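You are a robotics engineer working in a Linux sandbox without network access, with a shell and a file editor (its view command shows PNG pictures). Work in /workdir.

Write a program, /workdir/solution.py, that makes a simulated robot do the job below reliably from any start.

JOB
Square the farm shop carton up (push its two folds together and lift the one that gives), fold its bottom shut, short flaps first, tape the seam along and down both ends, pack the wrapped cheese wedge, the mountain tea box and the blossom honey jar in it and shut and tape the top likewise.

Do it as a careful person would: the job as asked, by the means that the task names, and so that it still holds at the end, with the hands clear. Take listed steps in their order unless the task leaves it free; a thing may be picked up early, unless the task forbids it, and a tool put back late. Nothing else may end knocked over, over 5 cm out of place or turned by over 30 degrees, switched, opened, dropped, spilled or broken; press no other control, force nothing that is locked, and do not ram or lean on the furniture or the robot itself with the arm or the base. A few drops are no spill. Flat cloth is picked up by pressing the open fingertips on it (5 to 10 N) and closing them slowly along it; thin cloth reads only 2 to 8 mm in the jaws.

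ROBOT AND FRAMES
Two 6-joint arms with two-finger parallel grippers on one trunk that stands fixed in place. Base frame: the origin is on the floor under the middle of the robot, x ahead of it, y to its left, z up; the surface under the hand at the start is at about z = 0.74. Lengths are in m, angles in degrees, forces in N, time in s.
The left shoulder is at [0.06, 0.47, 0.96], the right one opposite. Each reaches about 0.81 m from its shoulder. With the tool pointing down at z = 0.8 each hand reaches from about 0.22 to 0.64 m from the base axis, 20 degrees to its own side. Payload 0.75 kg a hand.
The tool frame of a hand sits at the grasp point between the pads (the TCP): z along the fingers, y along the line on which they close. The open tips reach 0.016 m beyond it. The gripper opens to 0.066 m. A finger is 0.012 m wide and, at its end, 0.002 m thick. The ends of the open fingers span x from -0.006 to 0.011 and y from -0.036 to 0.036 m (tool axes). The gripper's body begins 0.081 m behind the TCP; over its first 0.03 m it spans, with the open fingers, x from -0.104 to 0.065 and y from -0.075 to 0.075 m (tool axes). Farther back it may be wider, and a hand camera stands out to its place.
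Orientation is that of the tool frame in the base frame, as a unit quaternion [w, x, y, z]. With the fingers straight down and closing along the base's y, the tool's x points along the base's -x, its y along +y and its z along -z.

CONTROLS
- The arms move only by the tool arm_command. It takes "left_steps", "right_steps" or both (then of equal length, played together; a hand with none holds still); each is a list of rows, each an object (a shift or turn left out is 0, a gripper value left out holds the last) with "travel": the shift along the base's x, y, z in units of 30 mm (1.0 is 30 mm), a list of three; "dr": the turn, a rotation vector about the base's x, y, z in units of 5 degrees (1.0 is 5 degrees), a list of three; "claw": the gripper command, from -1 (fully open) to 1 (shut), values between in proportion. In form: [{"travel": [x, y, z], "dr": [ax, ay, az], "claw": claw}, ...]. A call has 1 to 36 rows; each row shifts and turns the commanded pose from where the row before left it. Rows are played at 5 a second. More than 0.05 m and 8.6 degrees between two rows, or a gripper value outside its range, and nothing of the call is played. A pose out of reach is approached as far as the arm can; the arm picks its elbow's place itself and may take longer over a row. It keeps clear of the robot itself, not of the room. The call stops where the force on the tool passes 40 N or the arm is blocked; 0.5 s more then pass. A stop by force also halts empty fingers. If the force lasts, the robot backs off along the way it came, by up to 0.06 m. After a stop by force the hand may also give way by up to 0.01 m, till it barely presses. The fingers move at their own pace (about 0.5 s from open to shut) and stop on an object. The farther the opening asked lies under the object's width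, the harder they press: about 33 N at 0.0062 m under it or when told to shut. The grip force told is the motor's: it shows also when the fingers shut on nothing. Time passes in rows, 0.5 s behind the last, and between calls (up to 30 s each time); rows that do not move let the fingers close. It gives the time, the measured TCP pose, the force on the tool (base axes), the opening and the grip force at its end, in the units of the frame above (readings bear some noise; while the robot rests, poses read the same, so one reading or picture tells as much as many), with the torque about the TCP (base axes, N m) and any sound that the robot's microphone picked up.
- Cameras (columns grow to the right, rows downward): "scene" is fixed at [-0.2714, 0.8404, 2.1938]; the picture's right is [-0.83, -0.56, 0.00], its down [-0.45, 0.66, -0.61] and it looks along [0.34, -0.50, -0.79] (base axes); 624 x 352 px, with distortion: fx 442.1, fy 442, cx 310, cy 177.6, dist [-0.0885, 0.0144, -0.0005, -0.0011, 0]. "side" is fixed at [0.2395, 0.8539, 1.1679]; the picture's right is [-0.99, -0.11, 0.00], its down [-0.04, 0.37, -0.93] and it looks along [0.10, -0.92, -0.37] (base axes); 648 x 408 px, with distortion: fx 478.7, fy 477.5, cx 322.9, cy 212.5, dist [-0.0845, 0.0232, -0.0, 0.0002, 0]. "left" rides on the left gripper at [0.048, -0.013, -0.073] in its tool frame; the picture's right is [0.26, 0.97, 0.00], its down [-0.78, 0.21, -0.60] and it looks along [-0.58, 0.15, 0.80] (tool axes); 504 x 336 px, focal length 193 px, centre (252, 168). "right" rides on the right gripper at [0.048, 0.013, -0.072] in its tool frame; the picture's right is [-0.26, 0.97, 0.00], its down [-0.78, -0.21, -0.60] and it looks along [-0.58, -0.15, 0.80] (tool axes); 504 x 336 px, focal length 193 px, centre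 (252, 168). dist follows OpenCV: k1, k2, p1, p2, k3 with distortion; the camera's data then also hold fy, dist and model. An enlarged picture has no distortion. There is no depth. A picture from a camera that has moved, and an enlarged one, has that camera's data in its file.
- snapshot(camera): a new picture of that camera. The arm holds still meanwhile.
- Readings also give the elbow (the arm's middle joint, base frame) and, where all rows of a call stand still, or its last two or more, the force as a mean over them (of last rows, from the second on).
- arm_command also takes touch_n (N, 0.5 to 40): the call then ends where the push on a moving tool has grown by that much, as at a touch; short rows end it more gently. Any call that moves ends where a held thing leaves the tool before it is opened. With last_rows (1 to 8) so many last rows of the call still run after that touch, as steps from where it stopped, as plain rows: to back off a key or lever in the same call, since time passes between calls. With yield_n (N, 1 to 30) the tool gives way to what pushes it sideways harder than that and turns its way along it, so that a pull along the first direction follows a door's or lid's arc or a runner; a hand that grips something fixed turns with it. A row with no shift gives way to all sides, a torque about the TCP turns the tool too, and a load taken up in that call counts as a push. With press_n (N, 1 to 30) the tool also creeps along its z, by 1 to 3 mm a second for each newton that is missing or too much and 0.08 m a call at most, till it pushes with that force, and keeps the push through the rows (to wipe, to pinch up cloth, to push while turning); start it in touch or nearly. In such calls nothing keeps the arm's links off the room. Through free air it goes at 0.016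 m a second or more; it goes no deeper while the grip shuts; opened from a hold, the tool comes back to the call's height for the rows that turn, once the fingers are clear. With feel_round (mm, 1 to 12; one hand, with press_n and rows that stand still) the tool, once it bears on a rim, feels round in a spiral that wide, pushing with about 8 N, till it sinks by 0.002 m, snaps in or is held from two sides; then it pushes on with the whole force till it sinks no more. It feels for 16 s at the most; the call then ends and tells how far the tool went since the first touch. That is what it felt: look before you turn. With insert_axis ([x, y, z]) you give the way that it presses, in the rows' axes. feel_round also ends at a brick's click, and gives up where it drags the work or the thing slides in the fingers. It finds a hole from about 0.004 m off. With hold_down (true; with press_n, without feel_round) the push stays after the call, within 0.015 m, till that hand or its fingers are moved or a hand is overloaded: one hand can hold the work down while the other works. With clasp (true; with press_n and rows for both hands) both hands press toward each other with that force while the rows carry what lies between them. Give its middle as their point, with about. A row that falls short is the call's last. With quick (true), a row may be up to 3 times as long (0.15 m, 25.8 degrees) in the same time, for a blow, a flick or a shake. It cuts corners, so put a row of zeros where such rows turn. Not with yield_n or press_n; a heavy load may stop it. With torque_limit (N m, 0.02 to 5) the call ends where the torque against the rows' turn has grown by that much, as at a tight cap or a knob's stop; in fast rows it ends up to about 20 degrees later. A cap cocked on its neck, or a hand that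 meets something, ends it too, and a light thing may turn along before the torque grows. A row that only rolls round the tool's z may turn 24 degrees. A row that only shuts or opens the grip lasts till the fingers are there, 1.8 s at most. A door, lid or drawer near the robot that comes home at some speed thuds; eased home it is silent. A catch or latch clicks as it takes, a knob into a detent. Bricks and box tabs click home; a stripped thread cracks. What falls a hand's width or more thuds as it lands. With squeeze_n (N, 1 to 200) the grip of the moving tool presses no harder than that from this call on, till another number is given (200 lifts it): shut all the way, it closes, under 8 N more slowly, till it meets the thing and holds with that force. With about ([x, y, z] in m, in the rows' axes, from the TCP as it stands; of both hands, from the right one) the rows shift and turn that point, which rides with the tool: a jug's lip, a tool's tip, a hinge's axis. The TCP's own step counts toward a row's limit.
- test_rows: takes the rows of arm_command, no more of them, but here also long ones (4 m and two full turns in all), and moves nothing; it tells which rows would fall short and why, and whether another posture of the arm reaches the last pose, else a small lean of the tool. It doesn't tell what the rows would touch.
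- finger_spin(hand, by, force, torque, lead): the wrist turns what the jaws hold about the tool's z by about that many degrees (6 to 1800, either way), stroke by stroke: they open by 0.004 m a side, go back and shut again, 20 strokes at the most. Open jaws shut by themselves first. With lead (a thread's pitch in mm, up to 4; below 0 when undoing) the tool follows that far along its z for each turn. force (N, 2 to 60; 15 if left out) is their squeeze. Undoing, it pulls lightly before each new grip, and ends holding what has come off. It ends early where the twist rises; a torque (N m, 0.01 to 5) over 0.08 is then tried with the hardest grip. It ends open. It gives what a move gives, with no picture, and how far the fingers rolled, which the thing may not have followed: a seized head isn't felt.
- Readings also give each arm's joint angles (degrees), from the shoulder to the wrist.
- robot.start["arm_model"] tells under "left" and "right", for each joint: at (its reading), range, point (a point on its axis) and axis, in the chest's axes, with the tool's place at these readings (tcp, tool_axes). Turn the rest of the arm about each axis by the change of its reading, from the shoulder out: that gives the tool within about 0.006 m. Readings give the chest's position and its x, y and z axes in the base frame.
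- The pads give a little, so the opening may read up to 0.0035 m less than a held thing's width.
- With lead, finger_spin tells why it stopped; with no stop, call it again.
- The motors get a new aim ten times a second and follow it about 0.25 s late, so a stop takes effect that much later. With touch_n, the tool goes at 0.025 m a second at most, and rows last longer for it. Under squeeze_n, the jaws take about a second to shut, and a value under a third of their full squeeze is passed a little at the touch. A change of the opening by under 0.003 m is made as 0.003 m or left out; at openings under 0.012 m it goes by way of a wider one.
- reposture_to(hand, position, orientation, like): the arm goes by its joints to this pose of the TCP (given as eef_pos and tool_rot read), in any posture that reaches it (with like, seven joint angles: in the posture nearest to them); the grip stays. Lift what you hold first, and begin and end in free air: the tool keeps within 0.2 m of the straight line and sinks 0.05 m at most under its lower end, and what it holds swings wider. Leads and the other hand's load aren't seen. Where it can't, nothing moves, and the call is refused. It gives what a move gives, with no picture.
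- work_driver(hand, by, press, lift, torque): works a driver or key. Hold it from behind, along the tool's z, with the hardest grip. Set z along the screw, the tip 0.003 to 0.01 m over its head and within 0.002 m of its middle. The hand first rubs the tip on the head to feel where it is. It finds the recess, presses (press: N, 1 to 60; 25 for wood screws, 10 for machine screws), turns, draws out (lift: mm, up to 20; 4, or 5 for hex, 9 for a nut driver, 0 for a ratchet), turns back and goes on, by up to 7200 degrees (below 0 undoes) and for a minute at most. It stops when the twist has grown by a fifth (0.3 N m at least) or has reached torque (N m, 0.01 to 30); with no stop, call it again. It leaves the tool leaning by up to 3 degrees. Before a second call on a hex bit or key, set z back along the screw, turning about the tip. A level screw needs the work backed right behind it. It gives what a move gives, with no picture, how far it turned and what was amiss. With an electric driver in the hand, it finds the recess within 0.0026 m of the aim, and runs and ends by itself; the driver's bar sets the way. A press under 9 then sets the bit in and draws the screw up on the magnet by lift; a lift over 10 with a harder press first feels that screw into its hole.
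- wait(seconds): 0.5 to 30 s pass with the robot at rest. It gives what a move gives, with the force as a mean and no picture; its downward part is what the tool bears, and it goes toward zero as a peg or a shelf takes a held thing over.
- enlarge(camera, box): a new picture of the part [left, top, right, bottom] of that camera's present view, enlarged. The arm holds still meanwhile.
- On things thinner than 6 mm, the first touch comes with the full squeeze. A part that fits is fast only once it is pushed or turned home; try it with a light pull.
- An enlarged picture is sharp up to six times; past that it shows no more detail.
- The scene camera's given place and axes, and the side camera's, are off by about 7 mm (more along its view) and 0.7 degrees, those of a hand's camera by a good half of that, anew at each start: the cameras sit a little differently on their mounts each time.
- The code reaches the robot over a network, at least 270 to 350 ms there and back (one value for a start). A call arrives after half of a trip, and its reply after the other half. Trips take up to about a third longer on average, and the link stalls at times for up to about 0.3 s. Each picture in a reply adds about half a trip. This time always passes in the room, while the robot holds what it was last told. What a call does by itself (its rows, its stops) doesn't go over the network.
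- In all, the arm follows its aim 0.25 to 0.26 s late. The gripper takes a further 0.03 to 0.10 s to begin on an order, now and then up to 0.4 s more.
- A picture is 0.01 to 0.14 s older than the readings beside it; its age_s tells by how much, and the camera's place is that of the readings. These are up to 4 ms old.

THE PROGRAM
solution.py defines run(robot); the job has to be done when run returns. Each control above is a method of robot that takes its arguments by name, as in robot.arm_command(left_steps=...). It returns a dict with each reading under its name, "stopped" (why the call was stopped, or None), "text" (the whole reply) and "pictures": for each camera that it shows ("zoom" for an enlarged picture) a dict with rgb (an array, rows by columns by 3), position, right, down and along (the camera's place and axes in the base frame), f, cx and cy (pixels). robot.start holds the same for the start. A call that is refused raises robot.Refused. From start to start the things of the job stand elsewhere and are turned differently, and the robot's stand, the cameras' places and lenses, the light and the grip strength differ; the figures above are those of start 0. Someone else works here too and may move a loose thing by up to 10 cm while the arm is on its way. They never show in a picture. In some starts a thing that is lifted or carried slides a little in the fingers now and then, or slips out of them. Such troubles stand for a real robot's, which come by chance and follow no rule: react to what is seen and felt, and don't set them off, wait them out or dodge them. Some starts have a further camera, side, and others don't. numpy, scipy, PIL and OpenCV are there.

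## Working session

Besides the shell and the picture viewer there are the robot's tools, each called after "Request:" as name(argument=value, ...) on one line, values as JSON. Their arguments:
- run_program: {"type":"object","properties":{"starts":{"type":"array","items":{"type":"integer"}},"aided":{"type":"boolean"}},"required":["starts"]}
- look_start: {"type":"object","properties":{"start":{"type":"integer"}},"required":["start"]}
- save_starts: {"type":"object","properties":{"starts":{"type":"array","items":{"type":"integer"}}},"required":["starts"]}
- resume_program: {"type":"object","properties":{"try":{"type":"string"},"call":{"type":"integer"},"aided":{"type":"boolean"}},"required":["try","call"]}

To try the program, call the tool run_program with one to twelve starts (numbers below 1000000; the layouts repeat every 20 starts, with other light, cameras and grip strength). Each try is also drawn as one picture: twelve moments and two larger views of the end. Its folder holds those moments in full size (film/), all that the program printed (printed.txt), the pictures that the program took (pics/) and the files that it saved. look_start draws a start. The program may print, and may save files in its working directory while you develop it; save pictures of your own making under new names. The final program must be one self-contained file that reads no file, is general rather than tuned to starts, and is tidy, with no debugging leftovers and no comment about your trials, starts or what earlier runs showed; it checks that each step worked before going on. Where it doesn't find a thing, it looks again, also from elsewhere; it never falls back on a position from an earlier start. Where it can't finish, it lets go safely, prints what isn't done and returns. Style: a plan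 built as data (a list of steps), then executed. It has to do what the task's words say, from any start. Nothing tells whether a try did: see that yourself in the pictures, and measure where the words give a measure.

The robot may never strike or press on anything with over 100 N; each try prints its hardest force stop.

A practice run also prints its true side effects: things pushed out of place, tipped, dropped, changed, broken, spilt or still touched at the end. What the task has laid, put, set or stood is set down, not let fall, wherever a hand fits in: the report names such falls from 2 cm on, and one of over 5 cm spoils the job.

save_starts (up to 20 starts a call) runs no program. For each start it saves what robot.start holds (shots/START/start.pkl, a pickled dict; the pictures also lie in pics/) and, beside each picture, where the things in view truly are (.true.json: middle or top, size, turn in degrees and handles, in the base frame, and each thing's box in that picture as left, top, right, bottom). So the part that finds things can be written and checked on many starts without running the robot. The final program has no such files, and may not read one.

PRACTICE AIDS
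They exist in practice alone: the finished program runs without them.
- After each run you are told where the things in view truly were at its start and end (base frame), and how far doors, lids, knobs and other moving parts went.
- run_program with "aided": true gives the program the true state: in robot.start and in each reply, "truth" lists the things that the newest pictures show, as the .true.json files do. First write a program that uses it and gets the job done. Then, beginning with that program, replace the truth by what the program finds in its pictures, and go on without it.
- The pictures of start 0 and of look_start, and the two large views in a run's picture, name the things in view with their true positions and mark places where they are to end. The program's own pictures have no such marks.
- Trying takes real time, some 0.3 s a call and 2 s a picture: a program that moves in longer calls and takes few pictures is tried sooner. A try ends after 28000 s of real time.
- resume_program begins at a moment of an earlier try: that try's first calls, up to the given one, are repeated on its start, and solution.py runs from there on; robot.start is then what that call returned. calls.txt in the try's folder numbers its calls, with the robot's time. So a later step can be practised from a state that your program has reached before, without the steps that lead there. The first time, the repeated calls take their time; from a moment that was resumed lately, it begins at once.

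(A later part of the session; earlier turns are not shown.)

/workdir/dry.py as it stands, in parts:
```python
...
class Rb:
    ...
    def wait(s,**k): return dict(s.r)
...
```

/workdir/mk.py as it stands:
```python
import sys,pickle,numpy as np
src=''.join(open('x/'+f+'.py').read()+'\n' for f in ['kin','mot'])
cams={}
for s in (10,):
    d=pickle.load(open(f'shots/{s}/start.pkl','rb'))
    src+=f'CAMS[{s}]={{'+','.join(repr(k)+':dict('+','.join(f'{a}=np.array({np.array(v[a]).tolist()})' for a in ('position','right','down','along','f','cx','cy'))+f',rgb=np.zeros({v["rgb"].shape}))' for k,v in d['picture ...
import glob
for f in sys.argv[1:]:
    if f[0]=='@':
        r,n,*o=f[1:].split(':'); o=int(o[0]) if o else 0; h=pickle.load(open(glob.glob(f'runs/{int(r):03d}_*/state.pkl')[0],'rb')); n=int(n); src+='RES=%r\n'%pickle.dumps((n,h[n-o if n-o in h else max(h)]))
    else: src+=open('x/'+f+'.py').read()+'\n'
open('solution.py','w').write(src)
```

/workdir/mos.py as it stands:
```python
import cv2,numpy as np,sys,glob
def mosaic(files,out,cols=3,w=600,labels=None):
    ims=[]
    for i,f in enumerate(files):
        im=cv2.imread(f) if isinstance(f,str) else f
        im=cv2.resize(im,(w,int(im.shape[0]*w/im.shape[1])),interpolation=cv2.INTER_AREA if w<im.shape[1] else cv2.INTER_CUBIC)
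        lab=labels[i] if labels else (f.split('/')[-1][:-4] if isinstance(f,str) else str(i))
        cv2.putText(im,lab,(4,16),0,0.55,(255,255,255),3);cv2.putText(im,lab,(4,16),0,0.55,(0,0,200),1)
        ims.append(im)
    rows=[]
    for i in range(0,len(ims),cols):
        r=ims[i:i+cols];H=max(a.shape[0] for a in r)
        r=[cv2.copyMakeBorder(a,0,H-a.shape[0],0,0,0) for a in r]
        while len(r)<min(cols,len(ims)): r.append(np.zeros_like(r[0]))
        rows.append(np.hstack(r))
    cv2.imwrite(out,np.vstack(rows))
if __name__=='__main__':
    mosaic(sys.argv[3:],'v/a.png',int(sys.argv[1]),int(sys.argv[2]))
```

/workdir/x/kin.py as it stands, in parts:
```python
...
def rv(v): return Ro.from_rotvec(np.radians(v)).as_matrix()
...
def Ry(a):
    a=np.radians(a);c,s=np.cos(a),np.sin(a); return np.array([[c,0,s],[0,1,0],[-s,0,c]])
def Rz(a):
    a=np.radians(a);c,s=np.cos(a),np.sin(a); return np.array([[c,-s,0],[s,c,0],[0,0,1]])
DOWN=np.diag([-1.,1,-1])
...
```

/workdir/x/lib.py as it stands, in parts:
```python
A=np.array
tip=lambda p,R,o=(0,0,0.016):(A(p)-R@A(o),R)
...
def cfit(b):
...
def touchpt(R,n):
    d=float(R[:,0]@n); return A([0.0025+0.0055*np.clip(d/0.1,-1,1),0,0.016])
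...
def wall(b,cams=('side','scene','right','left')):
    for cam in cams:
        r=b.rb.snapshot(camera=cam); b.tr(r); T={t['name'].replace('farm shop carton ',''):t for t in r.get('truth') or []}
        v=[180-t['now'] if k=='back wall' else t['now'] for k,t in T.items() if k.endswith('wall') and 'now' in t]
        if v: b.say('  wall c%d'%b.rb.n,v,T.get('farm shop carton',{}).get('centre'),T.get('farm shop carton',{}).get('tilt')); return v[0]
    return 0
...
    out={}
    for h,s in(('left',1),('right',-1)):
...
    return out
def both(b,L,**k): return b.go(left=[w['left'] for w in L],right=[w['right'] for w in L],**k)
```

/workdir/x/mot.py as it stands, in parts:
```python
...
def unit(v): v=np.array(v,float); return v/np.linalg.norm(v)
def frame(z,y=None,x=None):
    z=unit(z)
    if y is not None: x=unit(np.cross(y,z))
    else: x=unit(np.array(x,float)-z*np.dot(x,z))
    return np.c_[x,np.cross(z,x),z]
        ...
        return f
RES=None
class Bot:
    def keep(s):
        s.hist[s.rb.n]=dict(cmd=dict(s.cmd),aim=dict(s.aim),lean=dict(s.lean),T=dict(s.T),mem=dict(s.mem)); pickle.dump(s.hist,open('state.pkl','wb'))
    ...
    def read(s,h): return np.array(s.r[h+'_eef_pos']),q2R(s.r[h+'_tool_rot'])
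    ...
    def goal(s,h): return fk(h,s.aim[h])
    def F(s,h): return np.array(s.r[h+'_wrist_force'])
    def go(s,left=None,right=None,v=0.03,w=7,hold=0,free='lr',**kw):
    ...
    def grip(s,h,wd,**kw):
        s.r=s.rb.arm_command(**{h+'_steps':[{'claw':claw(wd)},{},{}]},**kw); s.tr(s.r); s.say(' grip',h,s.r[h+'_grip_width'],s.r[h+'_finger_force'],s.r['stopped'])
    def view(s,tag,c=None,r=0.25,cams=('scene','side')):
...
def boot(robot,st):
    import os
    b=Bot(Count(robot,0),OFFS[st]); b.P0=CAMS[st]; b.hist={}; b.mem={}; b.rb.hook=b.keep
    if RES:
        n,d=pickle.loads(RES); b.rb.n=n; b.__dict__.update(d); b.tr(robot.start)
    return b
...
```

```bash
cd /workdir
python3 - <<'E'
s=open('x/lib.py').read()
i=s.index('def clasp_both')
s=s[:i]+'''def clasp_both(c,R,half,tilt,off=(0,0,0)):
    out={}
    for h,s in(('left',1),('right',-1)):
        X,Y,Z=R.T; t=np.radians(tilt); z=-s*X*np.cos(t)+Z*np.sin(t); Rt=frame(z,y=np.cross(-s*X,-Z))
        out[h]=tip(c+s*X*half+R@A(off),Rt,touchpt(Rt,-s*X))
    return out
def both(b,L,**k): return b.go(left=[w['left'] for w in L],right=[w['right'] for w in L],**k)
'''
open('x/lib.py','w').write(s)
E
cat > x/e11.py <<'E'
def run(robot):
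    b=boot(robot,10); x0=0.378; Rn=np.c_[[0,1,0],[0,0,1.],[1,0,0]]; b.mem['dry']=(A([0.381,-0.04,0.818]),Rn,90)
    p,R=b.goal('right')
    b.go(right=(p+[0,0.008,-0.011],R),v=0.005,hold=2,free=''); wall(b)
    b.go(right=[(p+[0,-0.04,0.03],R),(p+[0,-0.08,0.06],R),(p+[0,-0.1,0.1],R)],v=0.008,hold=2,free=''); c,R,th=cfit(b)
    a=np.degrees(np.arctan2(R[1,2],R[0,2])); R0=Rz(a)@Rn; off=(0,0.016,-0.02)
    W=clasp_both(c,R0,0.113+0.05,0,off)
    b.go(left=(W['left'][0]+[0,0.03,0.06],W['left'][1]),right=(W['right'][0]+[0,-0.05,0.12],W['right'][1]))
    both(b,[W,clasp_both(c,R0,0.113+0.012,0,off)],hold=2); both(b,[clasp_both(c,R0,0.113+0.005,0,off)],v=0.005,hold=1)
    half=0.113-0.009
    both(b,[clasp_both(c,R0,half,0,off)],v=0.004,hold=2,free=''); b.view('clasp',c,cams=('scene','side')); cfit(b)
    c1=A([0.39,-0.05,0.91])
    both(b,[clasp_both(c+[0,0,0.03],R0,half,0,off),clasp_both(c1,Rn,half,0,off)],v=0.015,free=''); cfit(b)
    both(b,[clasp_both(c1,Ry(k)@Rn,half,0,off) for k in range(10,91,10)],w=6,free=''); cfit(b); R1=Ry(90)@Rn; b.view('air',c1,cams=('scene','side'))
    c3=A([0.39,-0.05,0.8665])
    both(b,[clasp_both(c3,R1,half,0,off)],v=0.005,hold=2,free=''); cfit(b)
    both(b,[clasp_both(c3,R1,0.113+0.01,0,off)],v=0.005,free=''); both(b,[clasp_both(c3+[0,0,0.03],R1,0.113+0.06,10,off)],v=0.015)
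    b.mem['dry']=(c3,R1,90); c,R,th=cfit(b); b.view('stood',c3,cams=('scene','side'))
    b.go(left=([0.33,0.2,1.03],DOWN),right=([0.33,-0.27,1.03],DOWN))
E
python3 mk.py lib e11 @21:66 && python3 dry.py
```

```text
 c67 r [0.382 0.011 0.864] [55 44 60  3 67 49]
 c72 r [ 0.382 -0.1    0.981] [47 20 79  5 73 41]
 c77 l [0.365 0.168 0.897] [ -18   34  125 -109   84   71]
 c77 r [ 0.363 -0.27   0.955] [  1  21 131  86  92 -64]
 c78 l [0.365 0.099 0.835] [ -29   47  116 -120   81   75]
 c78 r [ 0.367 -0.179  0.835] [ 18  45 122 102  88 -80]
 c79 l [0.364 0.093 0.835] [ -30   47  115 -121   81   75]
 c79 r [ 0.365 -0.173  0.835] [ 19  45 122 103  88 -80]
 c80 l [0.364 0.08  0.835] [ -32   48  113 -123   80   74]
 c80 r [ 0.364 -0.159  0.834] [ 21  46 121 105  87 -80]
 c87 l [0.372 0.069 0.936] [ -32   31  115 -120   73   62]
 c87 r [ 0.37  -0.172  0.931] [ 19  27 126 102  84 -67]
 c92 l [0.407 0.072 0.929] [ -29   36  108 -117   73  -32]
 c92 r [ 0.407 -0.171  0.929] [ 17  31 117  99  84  28]
 c99 l [0.408 0.072 0.887] [ -29   42  106 -118   76  -27]
 c99 r [ 0.408 -0.171  0.887] [ 17  39 116 101  86  22]
 c104 l [0.404 0.092 0.892] [ -27   40  110 -116   78  -26]
 c104 r [ 0.403 -0.191  0.888] [ 14  38 118  98  87  21]
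 c105 l [0.404 0.143 0.916] [ -20   28  116 -103   70  -35]
 c105 r [ 0.404 -0.242  0.916] [  6  26 122  85  81  31]
 c112 l [0.329 0.2   1.036] [-45   3  90  -1  85 -45]
 c112 r [ 0.329 -0.27   1.034] [ 38  -5 101  -5  85  35]
```

Request:
resume_program(try="021_start10", call=66, aided=true)

```text
start 10: the program ran to its end; ended at 157 s after 25 calls; force stops 0; side effects: none; picture: runs/022_start10/film.png
truly, at the start (base frame, m): farm shop carton middle [0.375, -0.125, 0.742], turned -90.0 degrees; wrapped cheese wedge middle [0.377, 0.276, 0.76], turned -153.0 degrees; farm shop carton inside top [0.33, -0.125, 0.818], turned -90.0 degrees; mountain tea box middle [0.527, 0.107, 0.76], turned -171.0 degrees; blossom honey jar middle [0.384, 0.109, 0.771], turned -175.0 degrees; farm shop carton left bottom flap middle [0.29, -0.09, 0.748], turned to 0.0 degrees (shut 90.0, open 0.0); farm shop carton left wall middle [0.375, -0.09, 0.748], turned to 2.0 degrees (shut 90.0, open 0.0); farm shop carton front bottom flap middle [0.286, -0.125, 0.742], turned to 0.0 degrees (shut 90.0, open 0.0); farm shop carton left top flap middle [0.46, -0.09, 0.748], turned to 0.0 degrees (shut 90.0, open 0.0); farm shop carton front top flap middle [0.464, -0.125, 0.742], turned to 0.0 degrees (shut 90.0, open 0.0); farm shop carton back bottom flap middle [0.286, -0.275, 0.751], turned to 0.0 degrees (shut 90.0, open 0.0); farm shop carton back wall middle [0.375, -0.275, 0.751], turned to 178.0 degrees (shut 90.0, open 0.0); farm shop carton right bottom flap middle [0.29, -0.31, 0.744], turned to -0.0 degrees (shut 90.0, open 0.0); farm shop carton right wall middle [0.375, -0.31, 0.744], turned to 2.0 degrees (shut 90.0, open 0.0); farm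 shop carton back top flap middle [0.464, -0.275, 0.751], turned to 0.0 degrees (shut 90.0, open 0.0); farm shop carton right top flap middle [0.46, -0.31, 0.744], turned to -0.0 degrees (shut 90.0, open 0.0)
truly, at the end (base frame, m): farm shop carton middle [0.316, -0.053, 0.866], turned -92.0 degrees; wrapped cheese wedge middle [0.441, 0.368, 0.76], turned 180.0 degrees; farm shop carton inside top [0.393, -0.057, 0.911], turned -92.0 degrees; mountain tea box middle [0.58, 0.296, 0.76], turned -171.0 degrees; blossom honey jar middle [0.3, 0.38, 0.771], turned -145.0 degrees; farm shop carton right bottom flap middle [0.388, -0.166, 0.951], turned to -0.0 degrees (shut 90.0, open 0.0); farm shop carton left bottom flap middle [0.398, 0.057, 0.951], turned to 0.0 degrees (shut 90.0, open 0.0); farm shop carton right wall middle [0.388, -0.166, 0.866], turned to 91.6 degrees (shut 90.0, open 0.0); farm shop carton left wall middle [0.398, 0.057, 0.866], turned to 91.6 degrees (shut 90.0, open 0.0); farm shop carton front bottom flap middle [0.316, -0.053, 0.955], turned to 0.0 degrees (shut 90.0, open 0.0); farm shop carton back bottom flap middle [0.47, -0.056, 0.955], turned to 0.0 degrees (shut 90.0, open 0.0); farm shop carton right top flap middle [0.388, -0.166, 0.782], turned to -0.0 degrees (shut 90.0, open 0.0); farm shop carton left top flap middle [0.398, 0.057, 0.782], turned to 0.0 degrees (shut 90.0, open 0.0); farm shop carton back wall middle [0.47, -0.056, 0.866], turned to 88.4 degrees (shut 90.0, open 0.0); farm shop carton front top flap middle [0.316, -0.053, 0.778], turned to 0.1 degrees (shut 90.0, open 0.0); farm shop carton back top flap middle [0.469, -0.056, 0.778], turned to 0.7 degrees (shut 90.0, open 0.0)
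truly, parts that move: farm shop carton left bottom flap turns from 90 (shut) to 0 (open) degrees: 0 at the start, 0 to 0 on the way, 0 at the end; farm shop carton left wall turns from 90 (shut) to 0 (open) degrees: 2 at the start, 2 to 135 on the way, 91.6 at the end; farm shop carton front bottom flap turns from 90 (shut) to 0 (open) degrees: 0 at the start, 0 to 0 on the way, 0 at the end; farm shop carton left top flap turns from 90 (shut) to 0 (open) degrees: 0 at the start, 0 to 0 on the way, 0 at the end; farm shop carton front top flap turns from 90 (shut) to 0 (open) degrees: 0 at the start, 0 to 0.1 on the way, 0.1 at the end; farm shop carton back bottom flap turns from 90 (shut) to 0 (open) degrees: 0 at the start, 0 to 0 on the way, 0 at the end; farm shop carton back wall turns from 90 (shut) to 0 (open) degrees: 178 at the start, 45 to 178 on the way, 88.4 at the end; farm shop carton right bottom flap turns from 90 (shut) to 0 (open) degrees: -0 at the start, -0 to -0 on the way, -0 at the end
```

```bash
cd /workdir; cat runs/022_start10/log.txt; python3 mos.py 3 500 runs/022_start10/v*.png
```

```text
 c67 r [0.382 0.008 0.869] e [ 1.4  0.5 11.6] [ 0.5 -0.4 -0.2] F [ -7. -13.  13.] w 0.066 q [55 43 61  3 67 49]
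  wall c68 [135.0, 135.0, 135.0] [0.383, -0.021, 0.742] 0
 c69 r [ 0.377 -0.103  0.961] e [-3.5 -2.  -7. ] [-0.9  1.3 -0.1] F [ 2.  1. -5.] w 0.066 q [47 21 80  5 73 42]
  CARTON c70 [ 0.379 -0.044  0.819] X [-0.  1.  0.] Z [1. 0. 0.] th 87.2 
 c71 l [0.362 0.161 0.897] e [ 0.8 -3.7  2.6] [-0.4 -0.1 -0.7] F [-6.  1.  5.] w 0.066 q [ -19   34  125 -110   84   70]
 c71 r [ 0.358 -0.273  0.955] e [-3.9  0.4  0.1] [-0.   0.7  0.3] F [1. 2. 3.] w 0.066 q [  1  20 132  85  92 -64]
 c72 l [0.361 0.095 0.836] e [-0.5 -1.6  1.4] [ 0.3  0.1 -0.2] F [-5.  3.  4.] w 0.066 q [ -30   46  116 -121   81   75]
 c72 r [ 0.362 -0.184  0.835] e [0.1 1.6 0.3] [-0.2 -0.1  0.2] F [-4. -2.  5.] w 0.066 q [ 17  45 123 101  89 -81]
 c73 l [0.362 0.089 0.835] e [ 0.1 -0.8  0.2] [ 0.3 -0.  -0.1] F [-5.  4.  6.] w 0.066 q [ -30   47  115 -122   80   75]
 c73 r [ 0.361 -0.179  0.834] e [-0.9 -0.6 -0.9] [-0.2  0.   0.1] F [-4. -2.  6.] w 0.066 q [ 18  45 123 102  88 -81]
 c74 l [0.371 0.084 0.834] e [ 9.6  8.4 -1.1] [-0.1  0.1  1.6] F [-8. 12.  8.] w 0.0655 q [ -31   48  114 -124   80   74]
 c74 r [ 0.367 -0.174  0.834] e [ 5.2 -9.8 -0.8] [-0.   0.4 -1.4] F [ -5. -10.   7.] w 0.0655 q [ 19  45 123 104  88 -80]
# clasp c76 [0.386, -0.048, 0.742] -91.0 0 rw=90
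  CARTON c77 [ 0.387 -0.048  0.819] X [0.01 1.   0.  ] Z [ 1.   -0.01 -0.  ] th 89.9 
 c78 l [0.38  0.078 0.919] e [ 7.1  8.1 -7.5] [0.2 1.  1.2] F [-2.  7. -8.] w 0.0658 q [ -31   34  115 -121   74   62]
 c78 r [ 0.376 -0.179  0.923] e [ 3.9 -9.3 -3. ] [ 0.2  0.6 -1.3] F [ 4. -5. -7.] w 0.0658 q [ 17  29 126 102  85 -67]
  CARTON c79 [ 0.395 -0.054  0.905] X [ 0.01  1.   -0.02] Z [ 1.   -0.01 -0.01] th 88.5 
 c80 l [0.415 0.079 0.924] e [ 8.7  8.6 -3.4] [ 0.8 -0.2  1.6] F [-7.  9.  4.] w 0.0658 q [ -28   35  109 -117   72  -32]
 c80 r [ 0.411 -0.181  0.926] e [  5.  -10.8  -1.7] [-0.5  0.2 -1.4] F [-6. -8.  3.] w 0.066 q [ 16  31 118  99  83  28]
  CARTON c81 [ 0.394 -0.055  0.907] X [0.05 1.   0.01] Z [-0.01  0.01 -1.  ] th 91.3 
# air c83 [0.318, -0.053, 0.908] -93.0 90 rw=91
 c84 l [0.418 0.078 0.884] e [11.9  8.5 -0.2] [ 0.3 -0.3  1.7] F [-6.  9.  4.] w 0.0658 q [ -28   42  107 -119   74  -27]
 c84 r [ 0.412 -0.18   0.886] e [  5.6 -10.5   2. ] [ 0.3  0.2 -1.3] F [-6. -7.  8.] w 0.066 q [ 16  38 117 100  86  22]
  CARTON c85 [ 0.397 -0.055  0.867] X [0.06 1.   0.01] Z [-0.    0.01 -1.  ] th 92.5 btf=1
 c86 l [0.407 0.09  0.881] e [ 0.6  0.6 -3.2] [0.3 0.4 0.5] F [ 7. -5. -8.] w 0.066 q [ -27   42  109 -117   76  -26]
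 c86 r [ 0.404 -0.19   0.883] e [-1.9 -1.1 -1.3] [0.1 0.3 0. ] F [ 4.  2. -2.] w 0.066 q [ 14  38 118  98  87  21]
 c87 l [0.408 0.14  0.908] e [ 1.8 -0.4 -2.9] [0.4 0.4 0.4] F [ 8. -3. -7.] w 0.066 q [ -21   30  115 -104   69  -35]
 c87 r [ 0.405 -0.243  0.91 ] e [-0.7 -2.7 -1.4] [-0.2  0.4 -0.2] F [ 7. -0. -6.] w 0.066 q [  6  27 121  85  80  31]
  CARTON c88 [ 0.393 -0.055  0.866] X [ 0.05  1.   -0.  ] Z [-0.  0. -1.] th 91.6 btf=1
# stood c90 [0.316, -0.053, 0.866] -92.0 90 btf=1 rw=92
 c91 l [0.33  0.198 1.029] e [-0.  -1.6 -1. ] [ 0.2  0.4 -0.6] F [ 2. -2. -4.] w 0.066 q [-45   5  90  -2  85 -44]
 c91 r [ 0.331 -0.269  1.03 ] e [ 1.3  0.5 -0.4] [0.1 0.5 0.4] F [ 4.  3. -2.] w 0.066 q [ 37  -4 100  -4  86  34]
```

View /workdir/v/a.png

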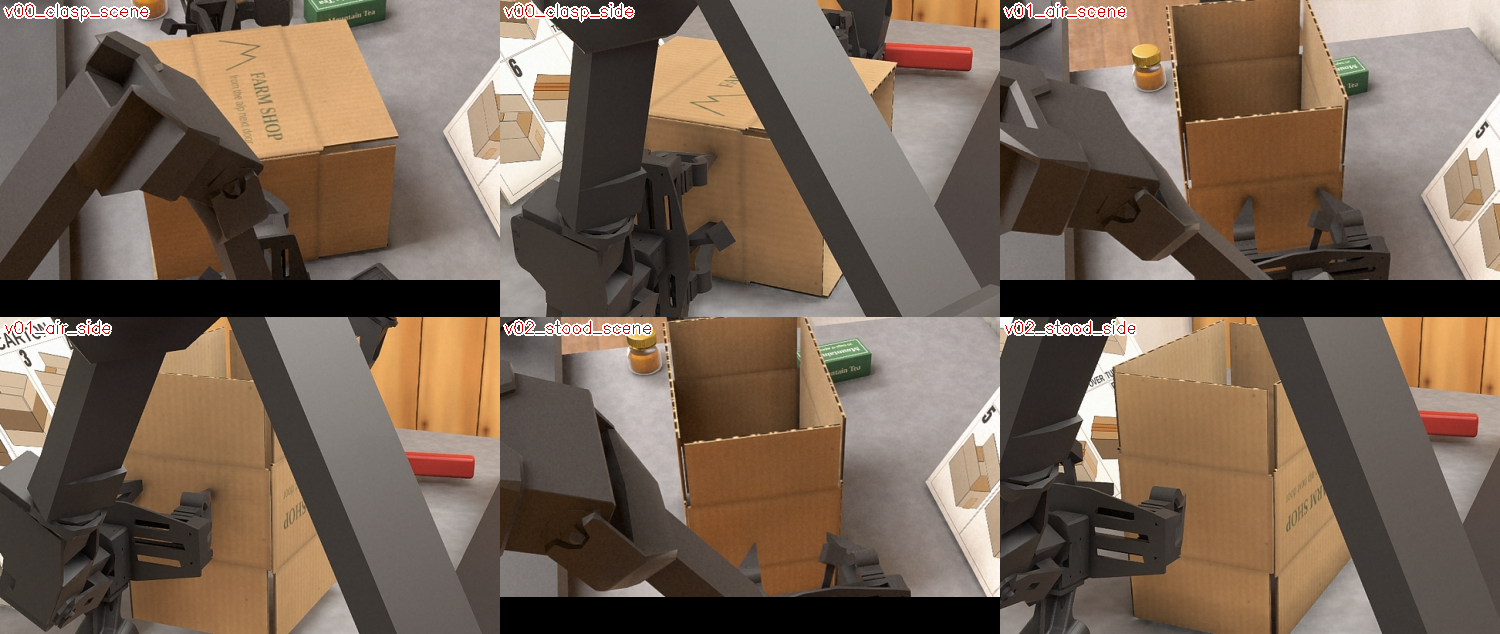

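```bash
cd /workdir
cat >> x/lib.py <<'E'
def lean(az,tilt,yaw): 
    a=np.radians(az); return rv(tilt*A([np.sin(a),-np.cos(a),0]))@Rz(yaw)@DOWN
def cframe(c,R):
    u=R[:,0]*np.sign(R[0,0]); u=unit([u[0],u[1],0]); return np.c_[u,np.cross([0,0,1],u),[0,0,1]]
E
cat > x/e12.py <<'E'
def run(robot):
    b=boot(robot,10); b.mem['dry']=(A([0.393,-0.055,0.8665]),np.c_[[0.05,1,0],[1,-0.05,0.],[0,0,-1]],90); c,R,th=cfit(b)
    a=np.degrees(np.arctan2(R[1,0],R[0,0]))-90; p0=c+Rz(a)@[-0.0765,0,0]; p0[2]=0.938; c1=A([0.37,-0.03,0.938]); p1=c1+[0,-0.0765,0]
    R0=Rz(a-90)@DOWN
    b.go(right=[(p0+[0,0,0.09],lean(55,10,a-90)),(p0+[0,0,0.06],R0),(p0,R0)],hold=2); b.grip('right',0,squeeze_n=15); b.grip('right',0); cfit(b)
    cc=A([c[0],c[1],0.938])
    b.go(right=[(cc+(c1-cc)*k+Rz(a+(90-a)*k)@[-0.0765,0,0],Rz((a-90)*(1-k))@DOWN) for k in np.arange(1,10)/9],w=5,hold=2); cfit(b)
    b.grip('right',0.03,squeeze_n=200); b.go(right=(p1+[0,0,0.09],lean(50,12,0)))
    b.mem['dry']=(A([0.37,-0.03,0.8665]),np.c_[[-1,0,0],[0,1,0.],[0,0,-1]],90); c,R,th=cfit(b); F=cframe(c,R); zh=0.9135
    for h,s,sy in(('right',1,1),('left',-1,-1)):
        def at(u,z,t): return tip([*(c+F[:,0]*s*(0.113-u))[:2],zh+z],lean(90*sy if s>0 else -90,t,-90*sy))
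        b.go(**{h:[(*at(0.03,0.11,30),0.0),at(-0.03,0.10,35),at(-0.025,0.06,30)]},hold=1)
        b.go(**{h:[at(0.03,0.04,22)]},v=0.01); cfit(b)
        b.go(**{h:[at(0.05,0.003,14)]},v=0.01,hold=1); cfit(b)
        b.go(**{h:[at(0.045,-0.02,10)]},v=0.006,hold=1,free=''); cfit(b)
        b.go(**{h:[at(0.038,-0.034,8)]},v=0.005,hold=1,free=''); cfit(b); b.view('in',c,cams=('scene',))
        b.go(**{h:[at(0.05,0.0,12),at(0.06,0.05,20),at(0.07,0.11,30)]},v=0.015); cfit(b)
        b.go(**{h:([0.33,-0.22*sy,1.03],DOWN)})
    b.r=b.rb.wait(seconds=10); cfit(b); b.view('short',c,cams=('scene','side'))
E
python3 mk.py lib e12 @22:91 && python3 dry.py
```

```text
 c96 r [ 0.316 -0.051  0.937] [ 60  29  72  -4  81 150]
 c103 r [ 0.373 -0.105  0.943] [50 26 76 -4 79 47]
 c109 r [ 0.371 -0.106  1.04 ] [50 14 76 -4 77 48]
 c114 r [ 0.506 -0.038  0.985] [ 37  46  38  21  80 123]
 c115 r [ 0.452 -0.036  0.974] [ 43  37  54  13  75 128]
 c120 r [ 0.431 -0.035  0.923] [ 47  41  55   6  77 132]
 c125 r [ 0.44  -0.031  0.91 ] [ 48  45  49   3  80 134]
 c130 r [ 0.447 -0.03   0.897] [ 48  48  45   1  82 134]
 c136 r [ 0.414 -0.04   1.044] [ 44  25  63  19  72 127]
 c141 r [ 0.329 -0.22   1.027] [44  1 95 -5 85 42]
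 c142 l [ 0.231 -0.024  0.989] [ -66   15   88  -17   49 -149]
 c143 l [ 0.29  -0.024  0.972] [ -61   25   74  -14   61 -147]
 c148 l [ 0.309 -0.026  0.934] [ -60   33   66   -9   68 -149]
 c153 l [ 0.3   -0.029  0.91 ] [ -62   37   64   -7   70 -151]
 c158 l [ 0.293 -0.029  0.896] [ -63   38   64   -6   70 -152]
 c164 l [ 0.325 -0.019  1.044] [ -55   22   68  -20   65 -141]
 c169 l [0.329 0.222 1.028] [-43   1  95  -1  82 -43]
```

```bash
cd /workdir; sed -i 's/t,-90\*sy))/t,90*sy))/' x/e12.py; python3 mk.py lib e12 @22:91 && python3 dry.py | grep -c LIMIT
```

```text
0
```

Request:
resume_program(try="022_start10", call=91, aided=true)

```text
start 10: the program crashed; ended at 196 s after 23 calls; force stops 0; side effects: none; picture: runs/023_start10/film.png
truly, at the start (base frame, m): farm shop carton middle [0.375, -0.125, 0.742], turned -90.0 degrees; wrapped cheese wedge middle [0.377, 0.276, 0.76], turned -153.0 degrees; farm shop carton inside top [0.33, -0.125, 0.818], turned -90.0 degrees; mountain tea box middle [0.527, 0.107, 0.76], turned -171.0 degrees; blossom honey jar middle [0.384, 0.109, 0.771], turned -175.0 degrees; farm shop carton left bottom flap middle [0.29, -0.09, 0.748], turned to 0.0 degrees (shut 90.0, open 0.0); farm shop carton left wall middle [0.375, -0.09, 0.748], turned to 2.0 degrees (shut 90.0, open 0.0); farm shop carton front bottom flap middle [0.286, -0.125, 0.742], turned to 0.0 degrees (shut 90.0, open 0.0); farm shop carton left top flap middle [0.46, -0.09, 0.748], turned to 0.0 degrees (shut 90.0, open 0.0); farm shop carton front top flap middle [0.464, -0.125, 0.742], turned to 0.0 degrees (shut 90.0, open 0.0); farm shop carton back bottom flap middle [0.286, -0.275, 0.751], turned to 0.0 degrees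 (shut 90.0, open 0.0); farm shop carton back wall middle [0.375, -0.275, 0.751], turned to 178.0 degrees (shut 90.0, open 0.0); farm shop carton right bottom flap middle [0.29, -0.31, 0.744], turned to -0.0 degrees (shut 90.0, open 0.0); farm shop carton right wall middle [0.375, -0.31, 0.744], turned to 2.0 degrees (shut 90.0, open 0.0); farm shop carton back top flap middle [0.464, -0.275, 0.751], turned to 0.0 degrees (shut 90.0, open 0.0); farm shop carton right top flap middle [0.46, -0.31, 0.744], turned to -0.0 degrees (shut 90.0, open 0.0)
truly, at the end (base frame, m): farm shop carton middle [0.316, -0.053, 0.866], turned -92.0 degrees; wrapped cheese wedge middle [0.441, 0.368, 0.76], turned 180.0 degrees; farm shop carton inside top [0.393, -0.057, 0.911], turned -92.0 degrees; mountain tea box middle [0.58, 0.296, 0.76], turned -171.0 degrees; blossom honey jar middle [0.3, 0.38, 0.771], turned -145.0 degrees; farm shop carton left bottom flap middle [0.398, 0.057, 0.951], turned to 0.0 degrees (shut 90.0, open 0.0); farm shop carton left wall middle [0.398, 0.057, 0.866], turned to 91.6 degrees (shut 90.0, open 0.0); farm shop carton front bottom flap middle [0.316, -0.053, 0.955], turned to 0.0 degrees (shut 90.0, open 0.0); farm shop carton left top flap middle [0.398, 0.057, 0.782], turned to 0.0 degrees (shut 90.0, open 0.0); farm shop carton back bottom flap middle [0.47, -0.056, 0.955], turned to 0.0 degrees (shut 90.0, open 0.0); farm shop carton right bottom flap middle [0.388, -0.166, 0.951], turned to -0.0 degrees (shut 90.0, open 0.0); farm shop carton back wall middle [0.47, -0.056, 0.866], turned to 88.4 degrees (shut 90.0, open 0.0); farm shop carton front top flap middle [0.316, -0.053, 0.778], turned to 0.1 degrees (shut 90.0, open 0.0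); farm shop carton right wall middle [0.388, -0.166, 0.866], turned to 91.6 degrees (shut 90.0, open 0.0); farm shop carton back top flap middle [0.469, -0.056, 0.778], turned to 0.7 degrees (shut 90.0, open 0.0); farm shop carton right top flap middle [0.388, -0.166, 0.782], turned to -0.0 degrees (shut 90.0, open 0.0)
truly, parts that move: farm shop carton left bottom flap turns from 90 (shut) to 0 (open) degrees: 0 at the start, 0 to 0 on the way, 0 at the end; farm shop carton left wall turns from 90 (shut) to 0 (open) degrees: 2 at the start, 2 to 135 on the way, 91.6 at the end; farm shop carton front bottom flap turns from 90 (shut) to 0 (open) degrees: 0 at the start, 0 to 0 on the way, 0 at the end; farm shop carton left top flap turns from 90 (shut) to 0 (open) degrees: 0 at the start, 0 to 0 on the way, 0 at the end; farm shop carton front top flap turns from 90 (shut) to 0 (open) degrees: 0 at the start, 0 to 0.1 on the way, 0.1 at the end; farm shop carton back bottom flap turns from 90 (shut) to 0 (open) degrees: 0 at the start, 0 to 0 on the way, 0 at the end; farm shop carton back wall turns from 90 (shut) to 0 (open) degrees: 178 at the start, 45 to 178 on the way, 88.4 at the end; farm shop carton right bottom flap turns from 90 (shut) to 0 (open) degrees: -0 at the start, -0 to -0 on the way, -0 at the end
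Traceback (most recent call last):
  File "solution.py", line 213, in run
    b.go(**{h:[(*at(0.03,0.11,30),0.0),at(-0.03,0.10,35),at(-0.025,0.06,30)]},hold=1)
    ~~~~^^^^^^^^^^^^^^^^^^^^^^^^^^^^^^^^^^^^^^^^^^^^^^^^^^^^^^^^^^^^^^^^^^^^^^^^^^^^^
  File "solution.py", line 91, in go
    if q is None: raise RuntimeError(f'{h} out of reach {p1}')
                  ^^^^^^^^^^^^^^^^^^^^^^^^^^^^^^^^^^^^^^^^^^^^
RuntimeError: left out of reach [ 0.389 -0.129  1.037]
```

```bash
cd /workdir; cat runs/023_start10/log.txt; python3 mos.py 4 400 runs/023_start10/v*.png
```

```text
  CARTON c92 [ 0.393 -0.055  0.866] X [ 0.05  1.   -0.  ] Z [-0.  0. -1.] th 91.6 btf=1
 c93 r [ 0.299 -0.187  1.085] e [ -17.5 -136.1  147.3] [-31.1  26.   88.9] F [ -6. -10.  -5.] w 0.066 q [ 62  20  64 -29 125  51]
 grip right 0.0001 0.0 None
 grip right 0.0001 0.1 None
  CARTON c96 [ 0.393 -0.055  0.866] X [ 0.05  1.   -0.  ] Z [-0.  0. -1.] th 91.6 btf=1
 c97 r [ 0.352 -0.238  1.092] e [ -18.4 -131.3  153.7] [-23.4 -31.4  88.1] F [4. 7. 3.] w 0.0001 q [ 51 -15 107 -30  64 -36]
  CARTON c98 [ 0.393 -0.055  0.866] X [ 0.05  1.   -0.  ] Z [-0.  0. -1.] th 91.6 btf=1
 grip right 0.0301 0.0 None
 c100 r [ 0.354 -0.238  1.185] e [ -16.5 -131.6  156.7] [-34.1 -45.7  77.9] F [-0.  0. -3.] w 0.0301 q [ 51 -20  98 -29  65 -37]
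  CARTON c101 [ 0.393 -0.055  0.866] X [ 0.05  1.   -0.  ] Z [-0.  0. -1.] th 91.6 btf=1
 c102 r [ 0.389 -0.063  1.15 ] e [ -10.8 -138.8  163. ] [ 30.4 -64.2  61.6] F [2. 0. 3.] w 0.0 q [  35    9   83   59   63 -167]
 c103 r [ 0.39  -0.115  1.136] e [  -7.1 -137.6  167.2] [ 31.1 -55.5  69.9] F [8. 6. 2.] w 0.0 q [  30    5   87   52   70 -166]
  CARTON c104 [ 0.393 -0.055  0.866] X [ 0.05  1.   -0.  ] Z [-0.  0. -1.] th 91.6 btf=1
 c105 r [ 0.384 -0.133  1.088] e [ -12.1 -137.2  155.6] [ 30.7 -43.5  77.2] F [8. 4. 2.] w 0.0 q [  30    5   91   44   70 -165]
  CARTON c106 [ 0.393 -0.055  0.866] X [ 0.05  1.   -0.  ] Z [-0.  0. -1.] th 91.6 btf=1
 c107 r [ 0.383 -0.126  1.076] e [ -13.2 -136.5  166.4] [ 30.9 -39.4  80.1] F [-6. -4. -2.] w 0.0 q [  32    6   90   40   68 -163]
  CARTON c108 [ 0.393 -0.055  0.866] X [ 0.05  1.   -0.  ] Z [-0.  0. -1.] th 91.6 btf=1
 c109 r [ 0.385 -0.118  1.063] e [ -11.4 -135.9  167.4] [ 30.6 -37.3  81.1] F [-2. -2.  0.] w 0.0 q [  34    8   90   38   66 -161]
  CARTON c110 [ 0.393 -0.055  0.866] X [ 0.05  1.   -0.  ] Z [-0.  0. -1.] th 91.6 btf=1
# in c111 [0.316, -0.053, 0.866] -92.0 90 btf=1 rw=92
 c112 r [ 0.384 -0.159  1.199] e [ -10.8 -139.6  161.8] [ 31.4 -64.2  62. ] F [ 2.  0. -5.] w 0.0 q [  22    0   85   60   78 -167]
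  CARTON c113 [ 0.393 -0.055  0.866] X [ 0.05  1.   -0.  ] Z [-0.  0. -1.] th 91.6 btf=1
 c114 r [ 0.312 -0.355  1.187] e [ -18.1 -134.6  156.7] [-24.  -32.5  88.5] F [ 0. -1. -5.] w 0.0 q [ 36 -34 103 -20  79 -59]
```

View /workdir/v/a.png

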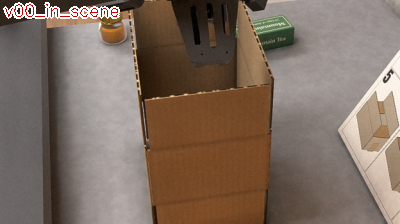

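```bash
cd /workdir; python3 - <<'E'
s=open('mk.py').read()
s=s.replace("h[n-o if n-o in h else max(h)]","h[n-o]").replace("open('solution.py','w')","src+='_run=run\\ndef run(robot):\\n    try: _run(robot)\\n    finally: BB[0].keep()\\n'\nopen('solution.py','w')")
open('mk.py','w').write(s)
s=open('x/mot.py').read()
s=s.replace("RES=None","RES=None; BB=[]").replace("b.rb.hook=b.keep","b.rb.hook=b.keep; BB.append(b)")
open('x/mot.py','w').write(s)
s=open('x/e12.py').read()
s=s.replace("b=boot(robot,10); ","b=boot(robot,10); b.go(left=([0.33,0.2,1.03],DOWN),right=([0.33,-0.27,1.03],DOWN)); ")
open('x/e12.py','w').write(s)
E
python3 mk.py lib e12 @22:90 && python3 dry.py | grep -c LIMIT
```

```text
0
```

Request:
resume_program(try="022_start10", call=90, aided=true)

```text
start 10: the program ran to its end; ended at 233 s after 41 calls; force stops 0; side effects: none; picture: runs/024_start10/film.png
truly, at the start (base frame, m): farm shop carton middle [0.375, -0.125, 0.742], turned -90.0 degrees; wrapped cheese wedge middle [0.377, 0.276, 0.76], turned -153.0 degrees; farm shop carton inside top [0.33, -0.125, 0.818], turned -90.0 degrees; mountain tea box middle [0.527, 0.107, 0.76], turned -171.0 degrees; blossom honey jar middle [0.384, 0.109, 0.771], turned -175.0 degrees; farm shop carton left bottom flap middle [0.29, -0.09, 0.748], turned to 0.0 degrees (shut 90.0, open 0.0); farm shop carton left wall middle [0.375, -0.09, 0.748], turned to 2.0 degrees (shut 90.0, open 0.0); farm shop carton front bottom flap middle [0.286, -0.125, 0.742], turned to 0.0 degrees (shut 90.0, open 0.0); farm shop carton left top flap middle [0.46, -0.09, 0.748], turned to 0.0 degrees (shut 90.0, open 0.0); farm shop carton front top flap middle [0.464, -0.125, 0.742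], turned to 0.0 degrees (shut 90.0, open 0.0); farm shop carton back bottom flap middle [0.286, -0.275, 0.751], turned to 0.0 degrees (shut 90.0, open 0.0); farm shop carton back wall middle [0.375, -0.275, 0.751], turned to 178.0 degrees (shut 90.0, open 0.0); farm shop carton right bottom flap middle [0.29, -0.31, 0.744], turned to -0.0 degrees (shut 90.0, open 0.0); farm shop carton right wall middle [0.375, -0.31, 0.744], turned to 2.0 degrees (shut 90.0, open 0.0); farm shop carton back top flap middle [0.464, -0.275, 0.751], turned to 0.0 degrees (shut 90.0, open 0.0); farm shop carton right top flap middle [0.46, -0.31, 0.744], turned to -0.0 degrees (shut 90.0, open 0.0)
truly, at the end (base frame, m): farm shop carton middle [0.287, -0.099, 0.866], turned -1.0 degrees; wrapped cheese wedge middle [0.441, 0.368, 0.76], turned 180.0 degrees; farm shop carton inside top [0.288, -0.022, 0.911], turned -1.0 degrees; mountain tea box middle [0.58, 0.296, 0.76], turned -171.0 degrees; blossom honey jar middle [0.3, 0.38, 0.771], turned -145.0 degrees; farm shop carton front bottom flap middle [0.287, -0.099, 0.955], turned to -1.4 degrees (shut 90.0, open 0.0); farm shop carton back bottom flap middle [0.313, 0.053, 0.955], turned to 0.0 degrees (shut 90.0, open 0.0); farm shop carton right bottom flap middle [0.411, -0.025, 0.951], turned to 1.3 degrees (shut 90.0, open 0.0); farm shop carton back wall middle [0.313, 0.053, 0.866], turned to 99.3 degrees (shut 90.0, open 0.0); farm shop carton left bottom flap middle [0.189, -0.021, 0.951], turned to 0.0 degrees (shut 90.0, open 0.0); farm shop carton right wall middle [0.412, -0.025, 0.866], turned to 80.7 degrees (shut 90.0, open 0.0); farm shop carton front top flap middle [0.287, -0.099, 0.778], turned to -0.0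 degrees (shut 90.0, open 0.0); farm shop carton left wall middle [0.189, -0.021, 0.866], turned to 80.7 degrees (shut 90.0, open 0.0); farm shop carton back top flap middle [0.313, 0.052, 0.778], turned to 1.3 degrees (shut 90.0, open 0.0); farm shop carton right top flap middle [0.412, -0.025, 0.782], turned to -0.0 degrees (shut 90.0, open 0.0); farm shop carton left top flap middle [0.189, -0.021, 0.782], turned to 0.0 degrees (shut 90.0, open 0.0)
truly, parts that move: farm shop carton left bottom flap turns from 90 (shut) to 0 (open) degrees: 0 at the start, 0 to 0 on the way, 0 at the end; farm shop carton left wall turns from 90 (shut) to 0 (open) degrees: 2 at the start, 2 to 135 on the way, 80.7 at the end; farm shop carton front bottom flap turns from 90 (shut) to 0 (open) degrees: 0 at the start, -1.5 to 0 on the way, -1.4 at the end; farm shop carton left top flap turns from 90 (shut) to 0 (open) degrees: 0 at the start, 0 to 0 on the way, 0 at the end; farm shop carton front top flap turns from 90 (shut) to 0 (open) degrees: 0 at the start, -3 to 0.4 on the way, -0 at the end; farm shop carton back bottom flap turns from 90 (shut) to 0 (open) degrees: 0 at the start, 0 to 0 on the way, 0 at the end; farm shop carton back wall turns from 90 (shut) to 0 (open) degrees: 178 at the start, 45 to 178 on the way, 99.3 at the end; farm shop carton right bottom flap turns from 90 (shut) to 0 (open) degrees: -0 at the start, -0 to 1.9 on the way, 1.3 at the end
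```

```bash
cd /workdir; cat runs/024_start10/log.txt | cut -c1-130; python3 mos.py 4 400 runs/024_start10/v*.png
```

```text
 c91 l [0.33  0.199 1.028] e [-0.  -0.6 -2. ] [ 0.2  0.6 -0.5] F [ 1. -1. -5.] w 0.066 q [-44   5  90  -2  85 -44]
 c91 r [ 0.331 -0.27   1.029] e [ 0.7  0.2 -0.8] [-0.   0.7  0.4] F [ 2.  2. -3.] w 0.066 q [ 37  -4 100  -4  86  34]
  CARTON c92 [ 0.393 -0.055  0.866] X [ 0.05  1.   -0.  ] Z [-0.  0. -1.] th 91.6 btf=1
 c93 r [ 0.313 -0.052  0.936] e [-3.7 -0.9 -1.8] [-0.9  0.4  0.3] F [-0.  2.  4.] w 0.066 q [ 60  29  72  -4  82 149]
 grip right 0.0027 14.4 None
 grip right 0.0027 14.0 None
  CARTON c96 [ 0.387 -0.058  0.867] X [0.03 1.   0.  ] Z [ 0. -0. -1.] th 88.4 btf=1
 c97 r [ 0.371 -0.106  0.939] e [0.6 0.1 1.2] [-0.1  0.5  0.1] F [-4. -5.  0.] w 0.0027 q [50 26 76 -4 80 47]
  CARTON c98 [ 0.376 -0.037  0.869] X [-1.    0.01  0.  ] Z [-0.   -0.04 -1.  ] th 80.9 btf=1 fbf=-2
 grip right 0.0297 0.1 None
 c100 r [ 0.373 -0.107  1.025] e [ 3.2 -0.  -2.6] [-0.1  0.4  0.1] F [ 1.  1. -3.] w 0.0297 q [50 16 76 -4 78 47]
  CARTON c101 [ 0.376 -0.04   0.866] X [-1.    0.01  0.  ] Z [-0. -0. -1.] th 80.9 btf=1 fbf=-1
 c102 r [ 0.509 -0.048  0.99 ] e [-4.1  1.4  2.2] [-0.   0.5  0.5] F [3. 1. 5.] w 0.0 q [ 37  46  36  21  82 -57]
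 c103 r [ 0.46  -0.048  0.963] e [ 1.  -1.7 -5.8] [-0.5  0.7 -0.3] F [14. 12.  1.] w 0.0 q [ 42  38  54  13  76 -53]
  CARTON c104 [ 0.332 -0.032  0.866] X [-1.    0.04  0.  ] Z [-0. -0. -1.] th 80.7 btf=1 fbf=-1 rbf=2
 c105 r [ 0.438 -0.045  0.934] e [-0.5 -0.6  2.1] [ 0.3 -0.  -0.2] F [-0. -1.  1.] w 0.0 q [ 46  39  57   6  76 -49]
  CARTON c106 [ 0.301 -0.025  0.866] X [-1.    0.02  0.  ] Z [-0. -0. -1.] th 80.6 btf=1 fbf=-1 rbf=2
 c107 r [ 0.445 -0.043  0.916] e [1.8 0.4 6.7] [ 0.6 -0.4  0.2] F [ -9. -11.   2.] w 0.0 q [ 46  43  51   3  79 -48]
  CARTON c108 [ 0.301 -0.024  0.867] X [-1.    0.02  0.  ] Z [-0.  0. -1.] th 80.6 btf=1 fbf=-1
 c109 r [ 0.456 -0.041  0.916] e [ 5.3  1.8 20.7] [ 2.  -1.4  0.1] F [-7. -9. 14.] w 0.0 q [ 46  45  47   2  81 -48]
  CARTON c110 [ 0.306 -0.021  0.87 ] X [-1.    0.02  0.04] Z [-0.04  0.01 -1.  ] th 80.6 btf=4 fbf=-1 ftf=-3
# in c111 [0.292, -0.096, 0.87] -1.0 90 btf=4 fbf=-1 ftf=-3 rw=81
 c112 r [ 0.42  -0.05   1.033] e [ 1.3 -1.5 -4. ] [-0.3  0.2  0.1] F [10. 10.  3.] w 0.0 q [ 43  25  64  19  73 -54]
  CARTON c113 [ 0.3   -0.023  0.866] X [-1.    0.01  0.  ] Z [-0. -0. -1.] th 80.7 btf=1 fbf=-1 rbf=1
 c114 r [ 0.331 -0.218  1.034] e [0.8 1.7 3.6] [-0.8 -0.3  0.6] F [6. 6. 1.] w 0.0 q [44  2 92 -5 88 41]
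 c115 l [ 0.237 -0.033  0.99 ] e [-0.9 -1.6  3. ] [-0.   0.4 -0.4] F [-3.  5.  0.] w 0.0 q [-66  18  85 -18  51  31]
 c116 l [ 0.293 -0.033  0.968] e [ 0.8 -0.  -0.3] [ 0.1  0.1 -0.3] F [-7. 11. -3.] w 0.0 q [-61  28  71 -14  62  33]
  CARTON c117 [ 0.3   -0.023  0.866] X [-1.    0.01  0.  ] Z [-0. -0. -1.] th 80.7 btf=1 fbf=-1 rbf=1
 c118 l [ 0.313 -0.033  0.932] e [ 0.9  2.5 -0.4] [ 0.1 -0.  -0. ] F [-8. 14. -3.] w 0.0 q [-60  36  62  -9  70  31]
  CARTON c119 [ 0.3   -0.023  0.866] X [-1.    0.01  0.  ] Z [-0. -0. -1.] th 80.7 btf=1 fbf=-1 rbf=1
 c120 l [ 0.306 -0.037  0.909] e [-1.4 -0.5 -0.6] [ 0.1 -0.  -0.2] F [-8. 15. -2.] w 0.0 q [-62  39  60  -7  72  29]
  CARTON c121 [ 0.3   -0.023  0.866] X [-1.    0.01  0.  ] Z [-0. -0. -1.] th 80.7 btf=1 fbf=-1 rbf=1
 c122 l [ 0.3   -0.038  0.898] e [-0.7 -0.8  2.3] [ 0.1 -0.1 -0. ] F [-6. 11.  0.] w 0.0 q [-63  41  59  -6  73  28]
  CARTON c123 [ 0.3   -0.023  0.866] X [-1.    0.01  0.  ] Z [-0. -0. -1.] th 80.7 btf=1 fbf=-1 rbf=1
# in c124 [0.287, -0.099, 0.866] -1.0 90 btf=1 fbf=-1 rbf=1 rw=81
 c125 l [ 0.333 -0.033  1.027] e [  0.1  -1.3 -10.1] [0.9 0.7 0. ] F [ 6. -8. -1.] w 0.0 q [-55  27  62 -20  67  38]
  CARTON c126 [ 0.3   -0.023  0.866] X [-1.    0.01  0.  ] Z [-0. -0. -1.] th 80.7 btf=1 fbf=-1 rbf=1
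 c127 l [0.33  0.221 1.035] e [0.1 1.  5.3] [ 0.9 -0.5 -0.7] F [ 9. -8.  2.] w 0.0 q [-43   2  92  -1  86 -42]
  CARTON c129 [ 0.3   -0.023  0.866] X [-1.    0.01  0.  ] Z [-0. -0. -1.] th 80.7 btf=1 fbf=-1 rbf=1
# short c131 [0.287, -0.099, 0.866] -1.0 90 btf=1 fbf=-1 rbf=1 rw=81
```

View /workdir/v/a.png

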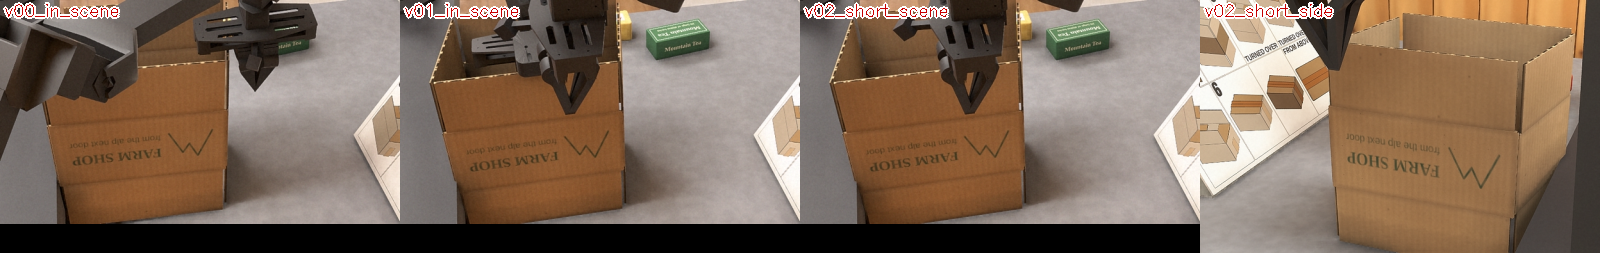

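```bash
cd /workdir
cat > x/e13.py <<'E'
def run(robot):
    b=boot(robot,10); b.mem['dry']=(A([0.393,-0.055,0.8665]),np.c_[[0.05,1,0],[1,-0.05,0.],[0,0,-1]],90); c,R,th=cfit(b); zh=0.9135
    X=unit([R[0,0],R[1,0],0]); a=np.degrees(np.arctan2(X[1],X[0]))
    def at(u,z,t): return {h:tip([*(c+X*s*(0.113-u))[:2],zh+z],lean(a+(180 if s>0 else 0),t,a-90)) for h,s in(('left',1),('right',-1))}
    W=at(-0.04,0.08,30); b.go(left=(*W['left'],0.0),right=(*W['right'],0.0)); both(b,[at(-0.012,0.06,30)],hold=2)
    for u,z,t in((0.0,0.06,30),(0.012,0.058,30),(0.03,0.052,30),(0.05,0.025,25),(0.052,0.003,20),(0.048,-0.012,18),(0.043,-0.024,15)):
        both(b,[at(u,z,t)],v=0.006,hold=1,free=''); cfit(b)
    b.view('in',c+[0,0,0.04],cams=('scene','side'))
    both(b,[at(0.05,0.0,20)],v=0.008,free=''); cfit(b)
    both(b,[at(0.045,0.04,25),at(0.02,0.09,30)],v=0.01); cfit(b)
    b.r=b.rb.wait(seconds=10); cfit(b); b.view('short',c+[0,0,0.04],cams=('scene','side'))
E
python3 mk.py lib e13 @24:91 && python3 dry.py | tail -30 | cut -c1-80 | head -8
```

```text
 c96 l [0.405 0.104 1.013] [-37  16  83 -29  64 -26]
 c96 r [ 0.386 -0.216  1.006] [ 27   1 104  26  64  16]
 c97 l [0.4   0.075 0.99 ] [-40  20  81 -29  61 -28]
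 c97 r [ 0.389 -0.184  0.992] [ 31   5 102  26  60  18]
 c98 l [0.399 0.065 0.989] [-41  21  79 -28  62 -30]
 c98 r [ 0.388 -0.174  0.99 ] [ 32   6 101  25  60  20]
 c103 l [0.398 0.053 0.987] [-42  23  77 -28  62 -31]
 c103 r [ 0.389 -0.163  0.988] [ 34   7 100  24  59  21]
```

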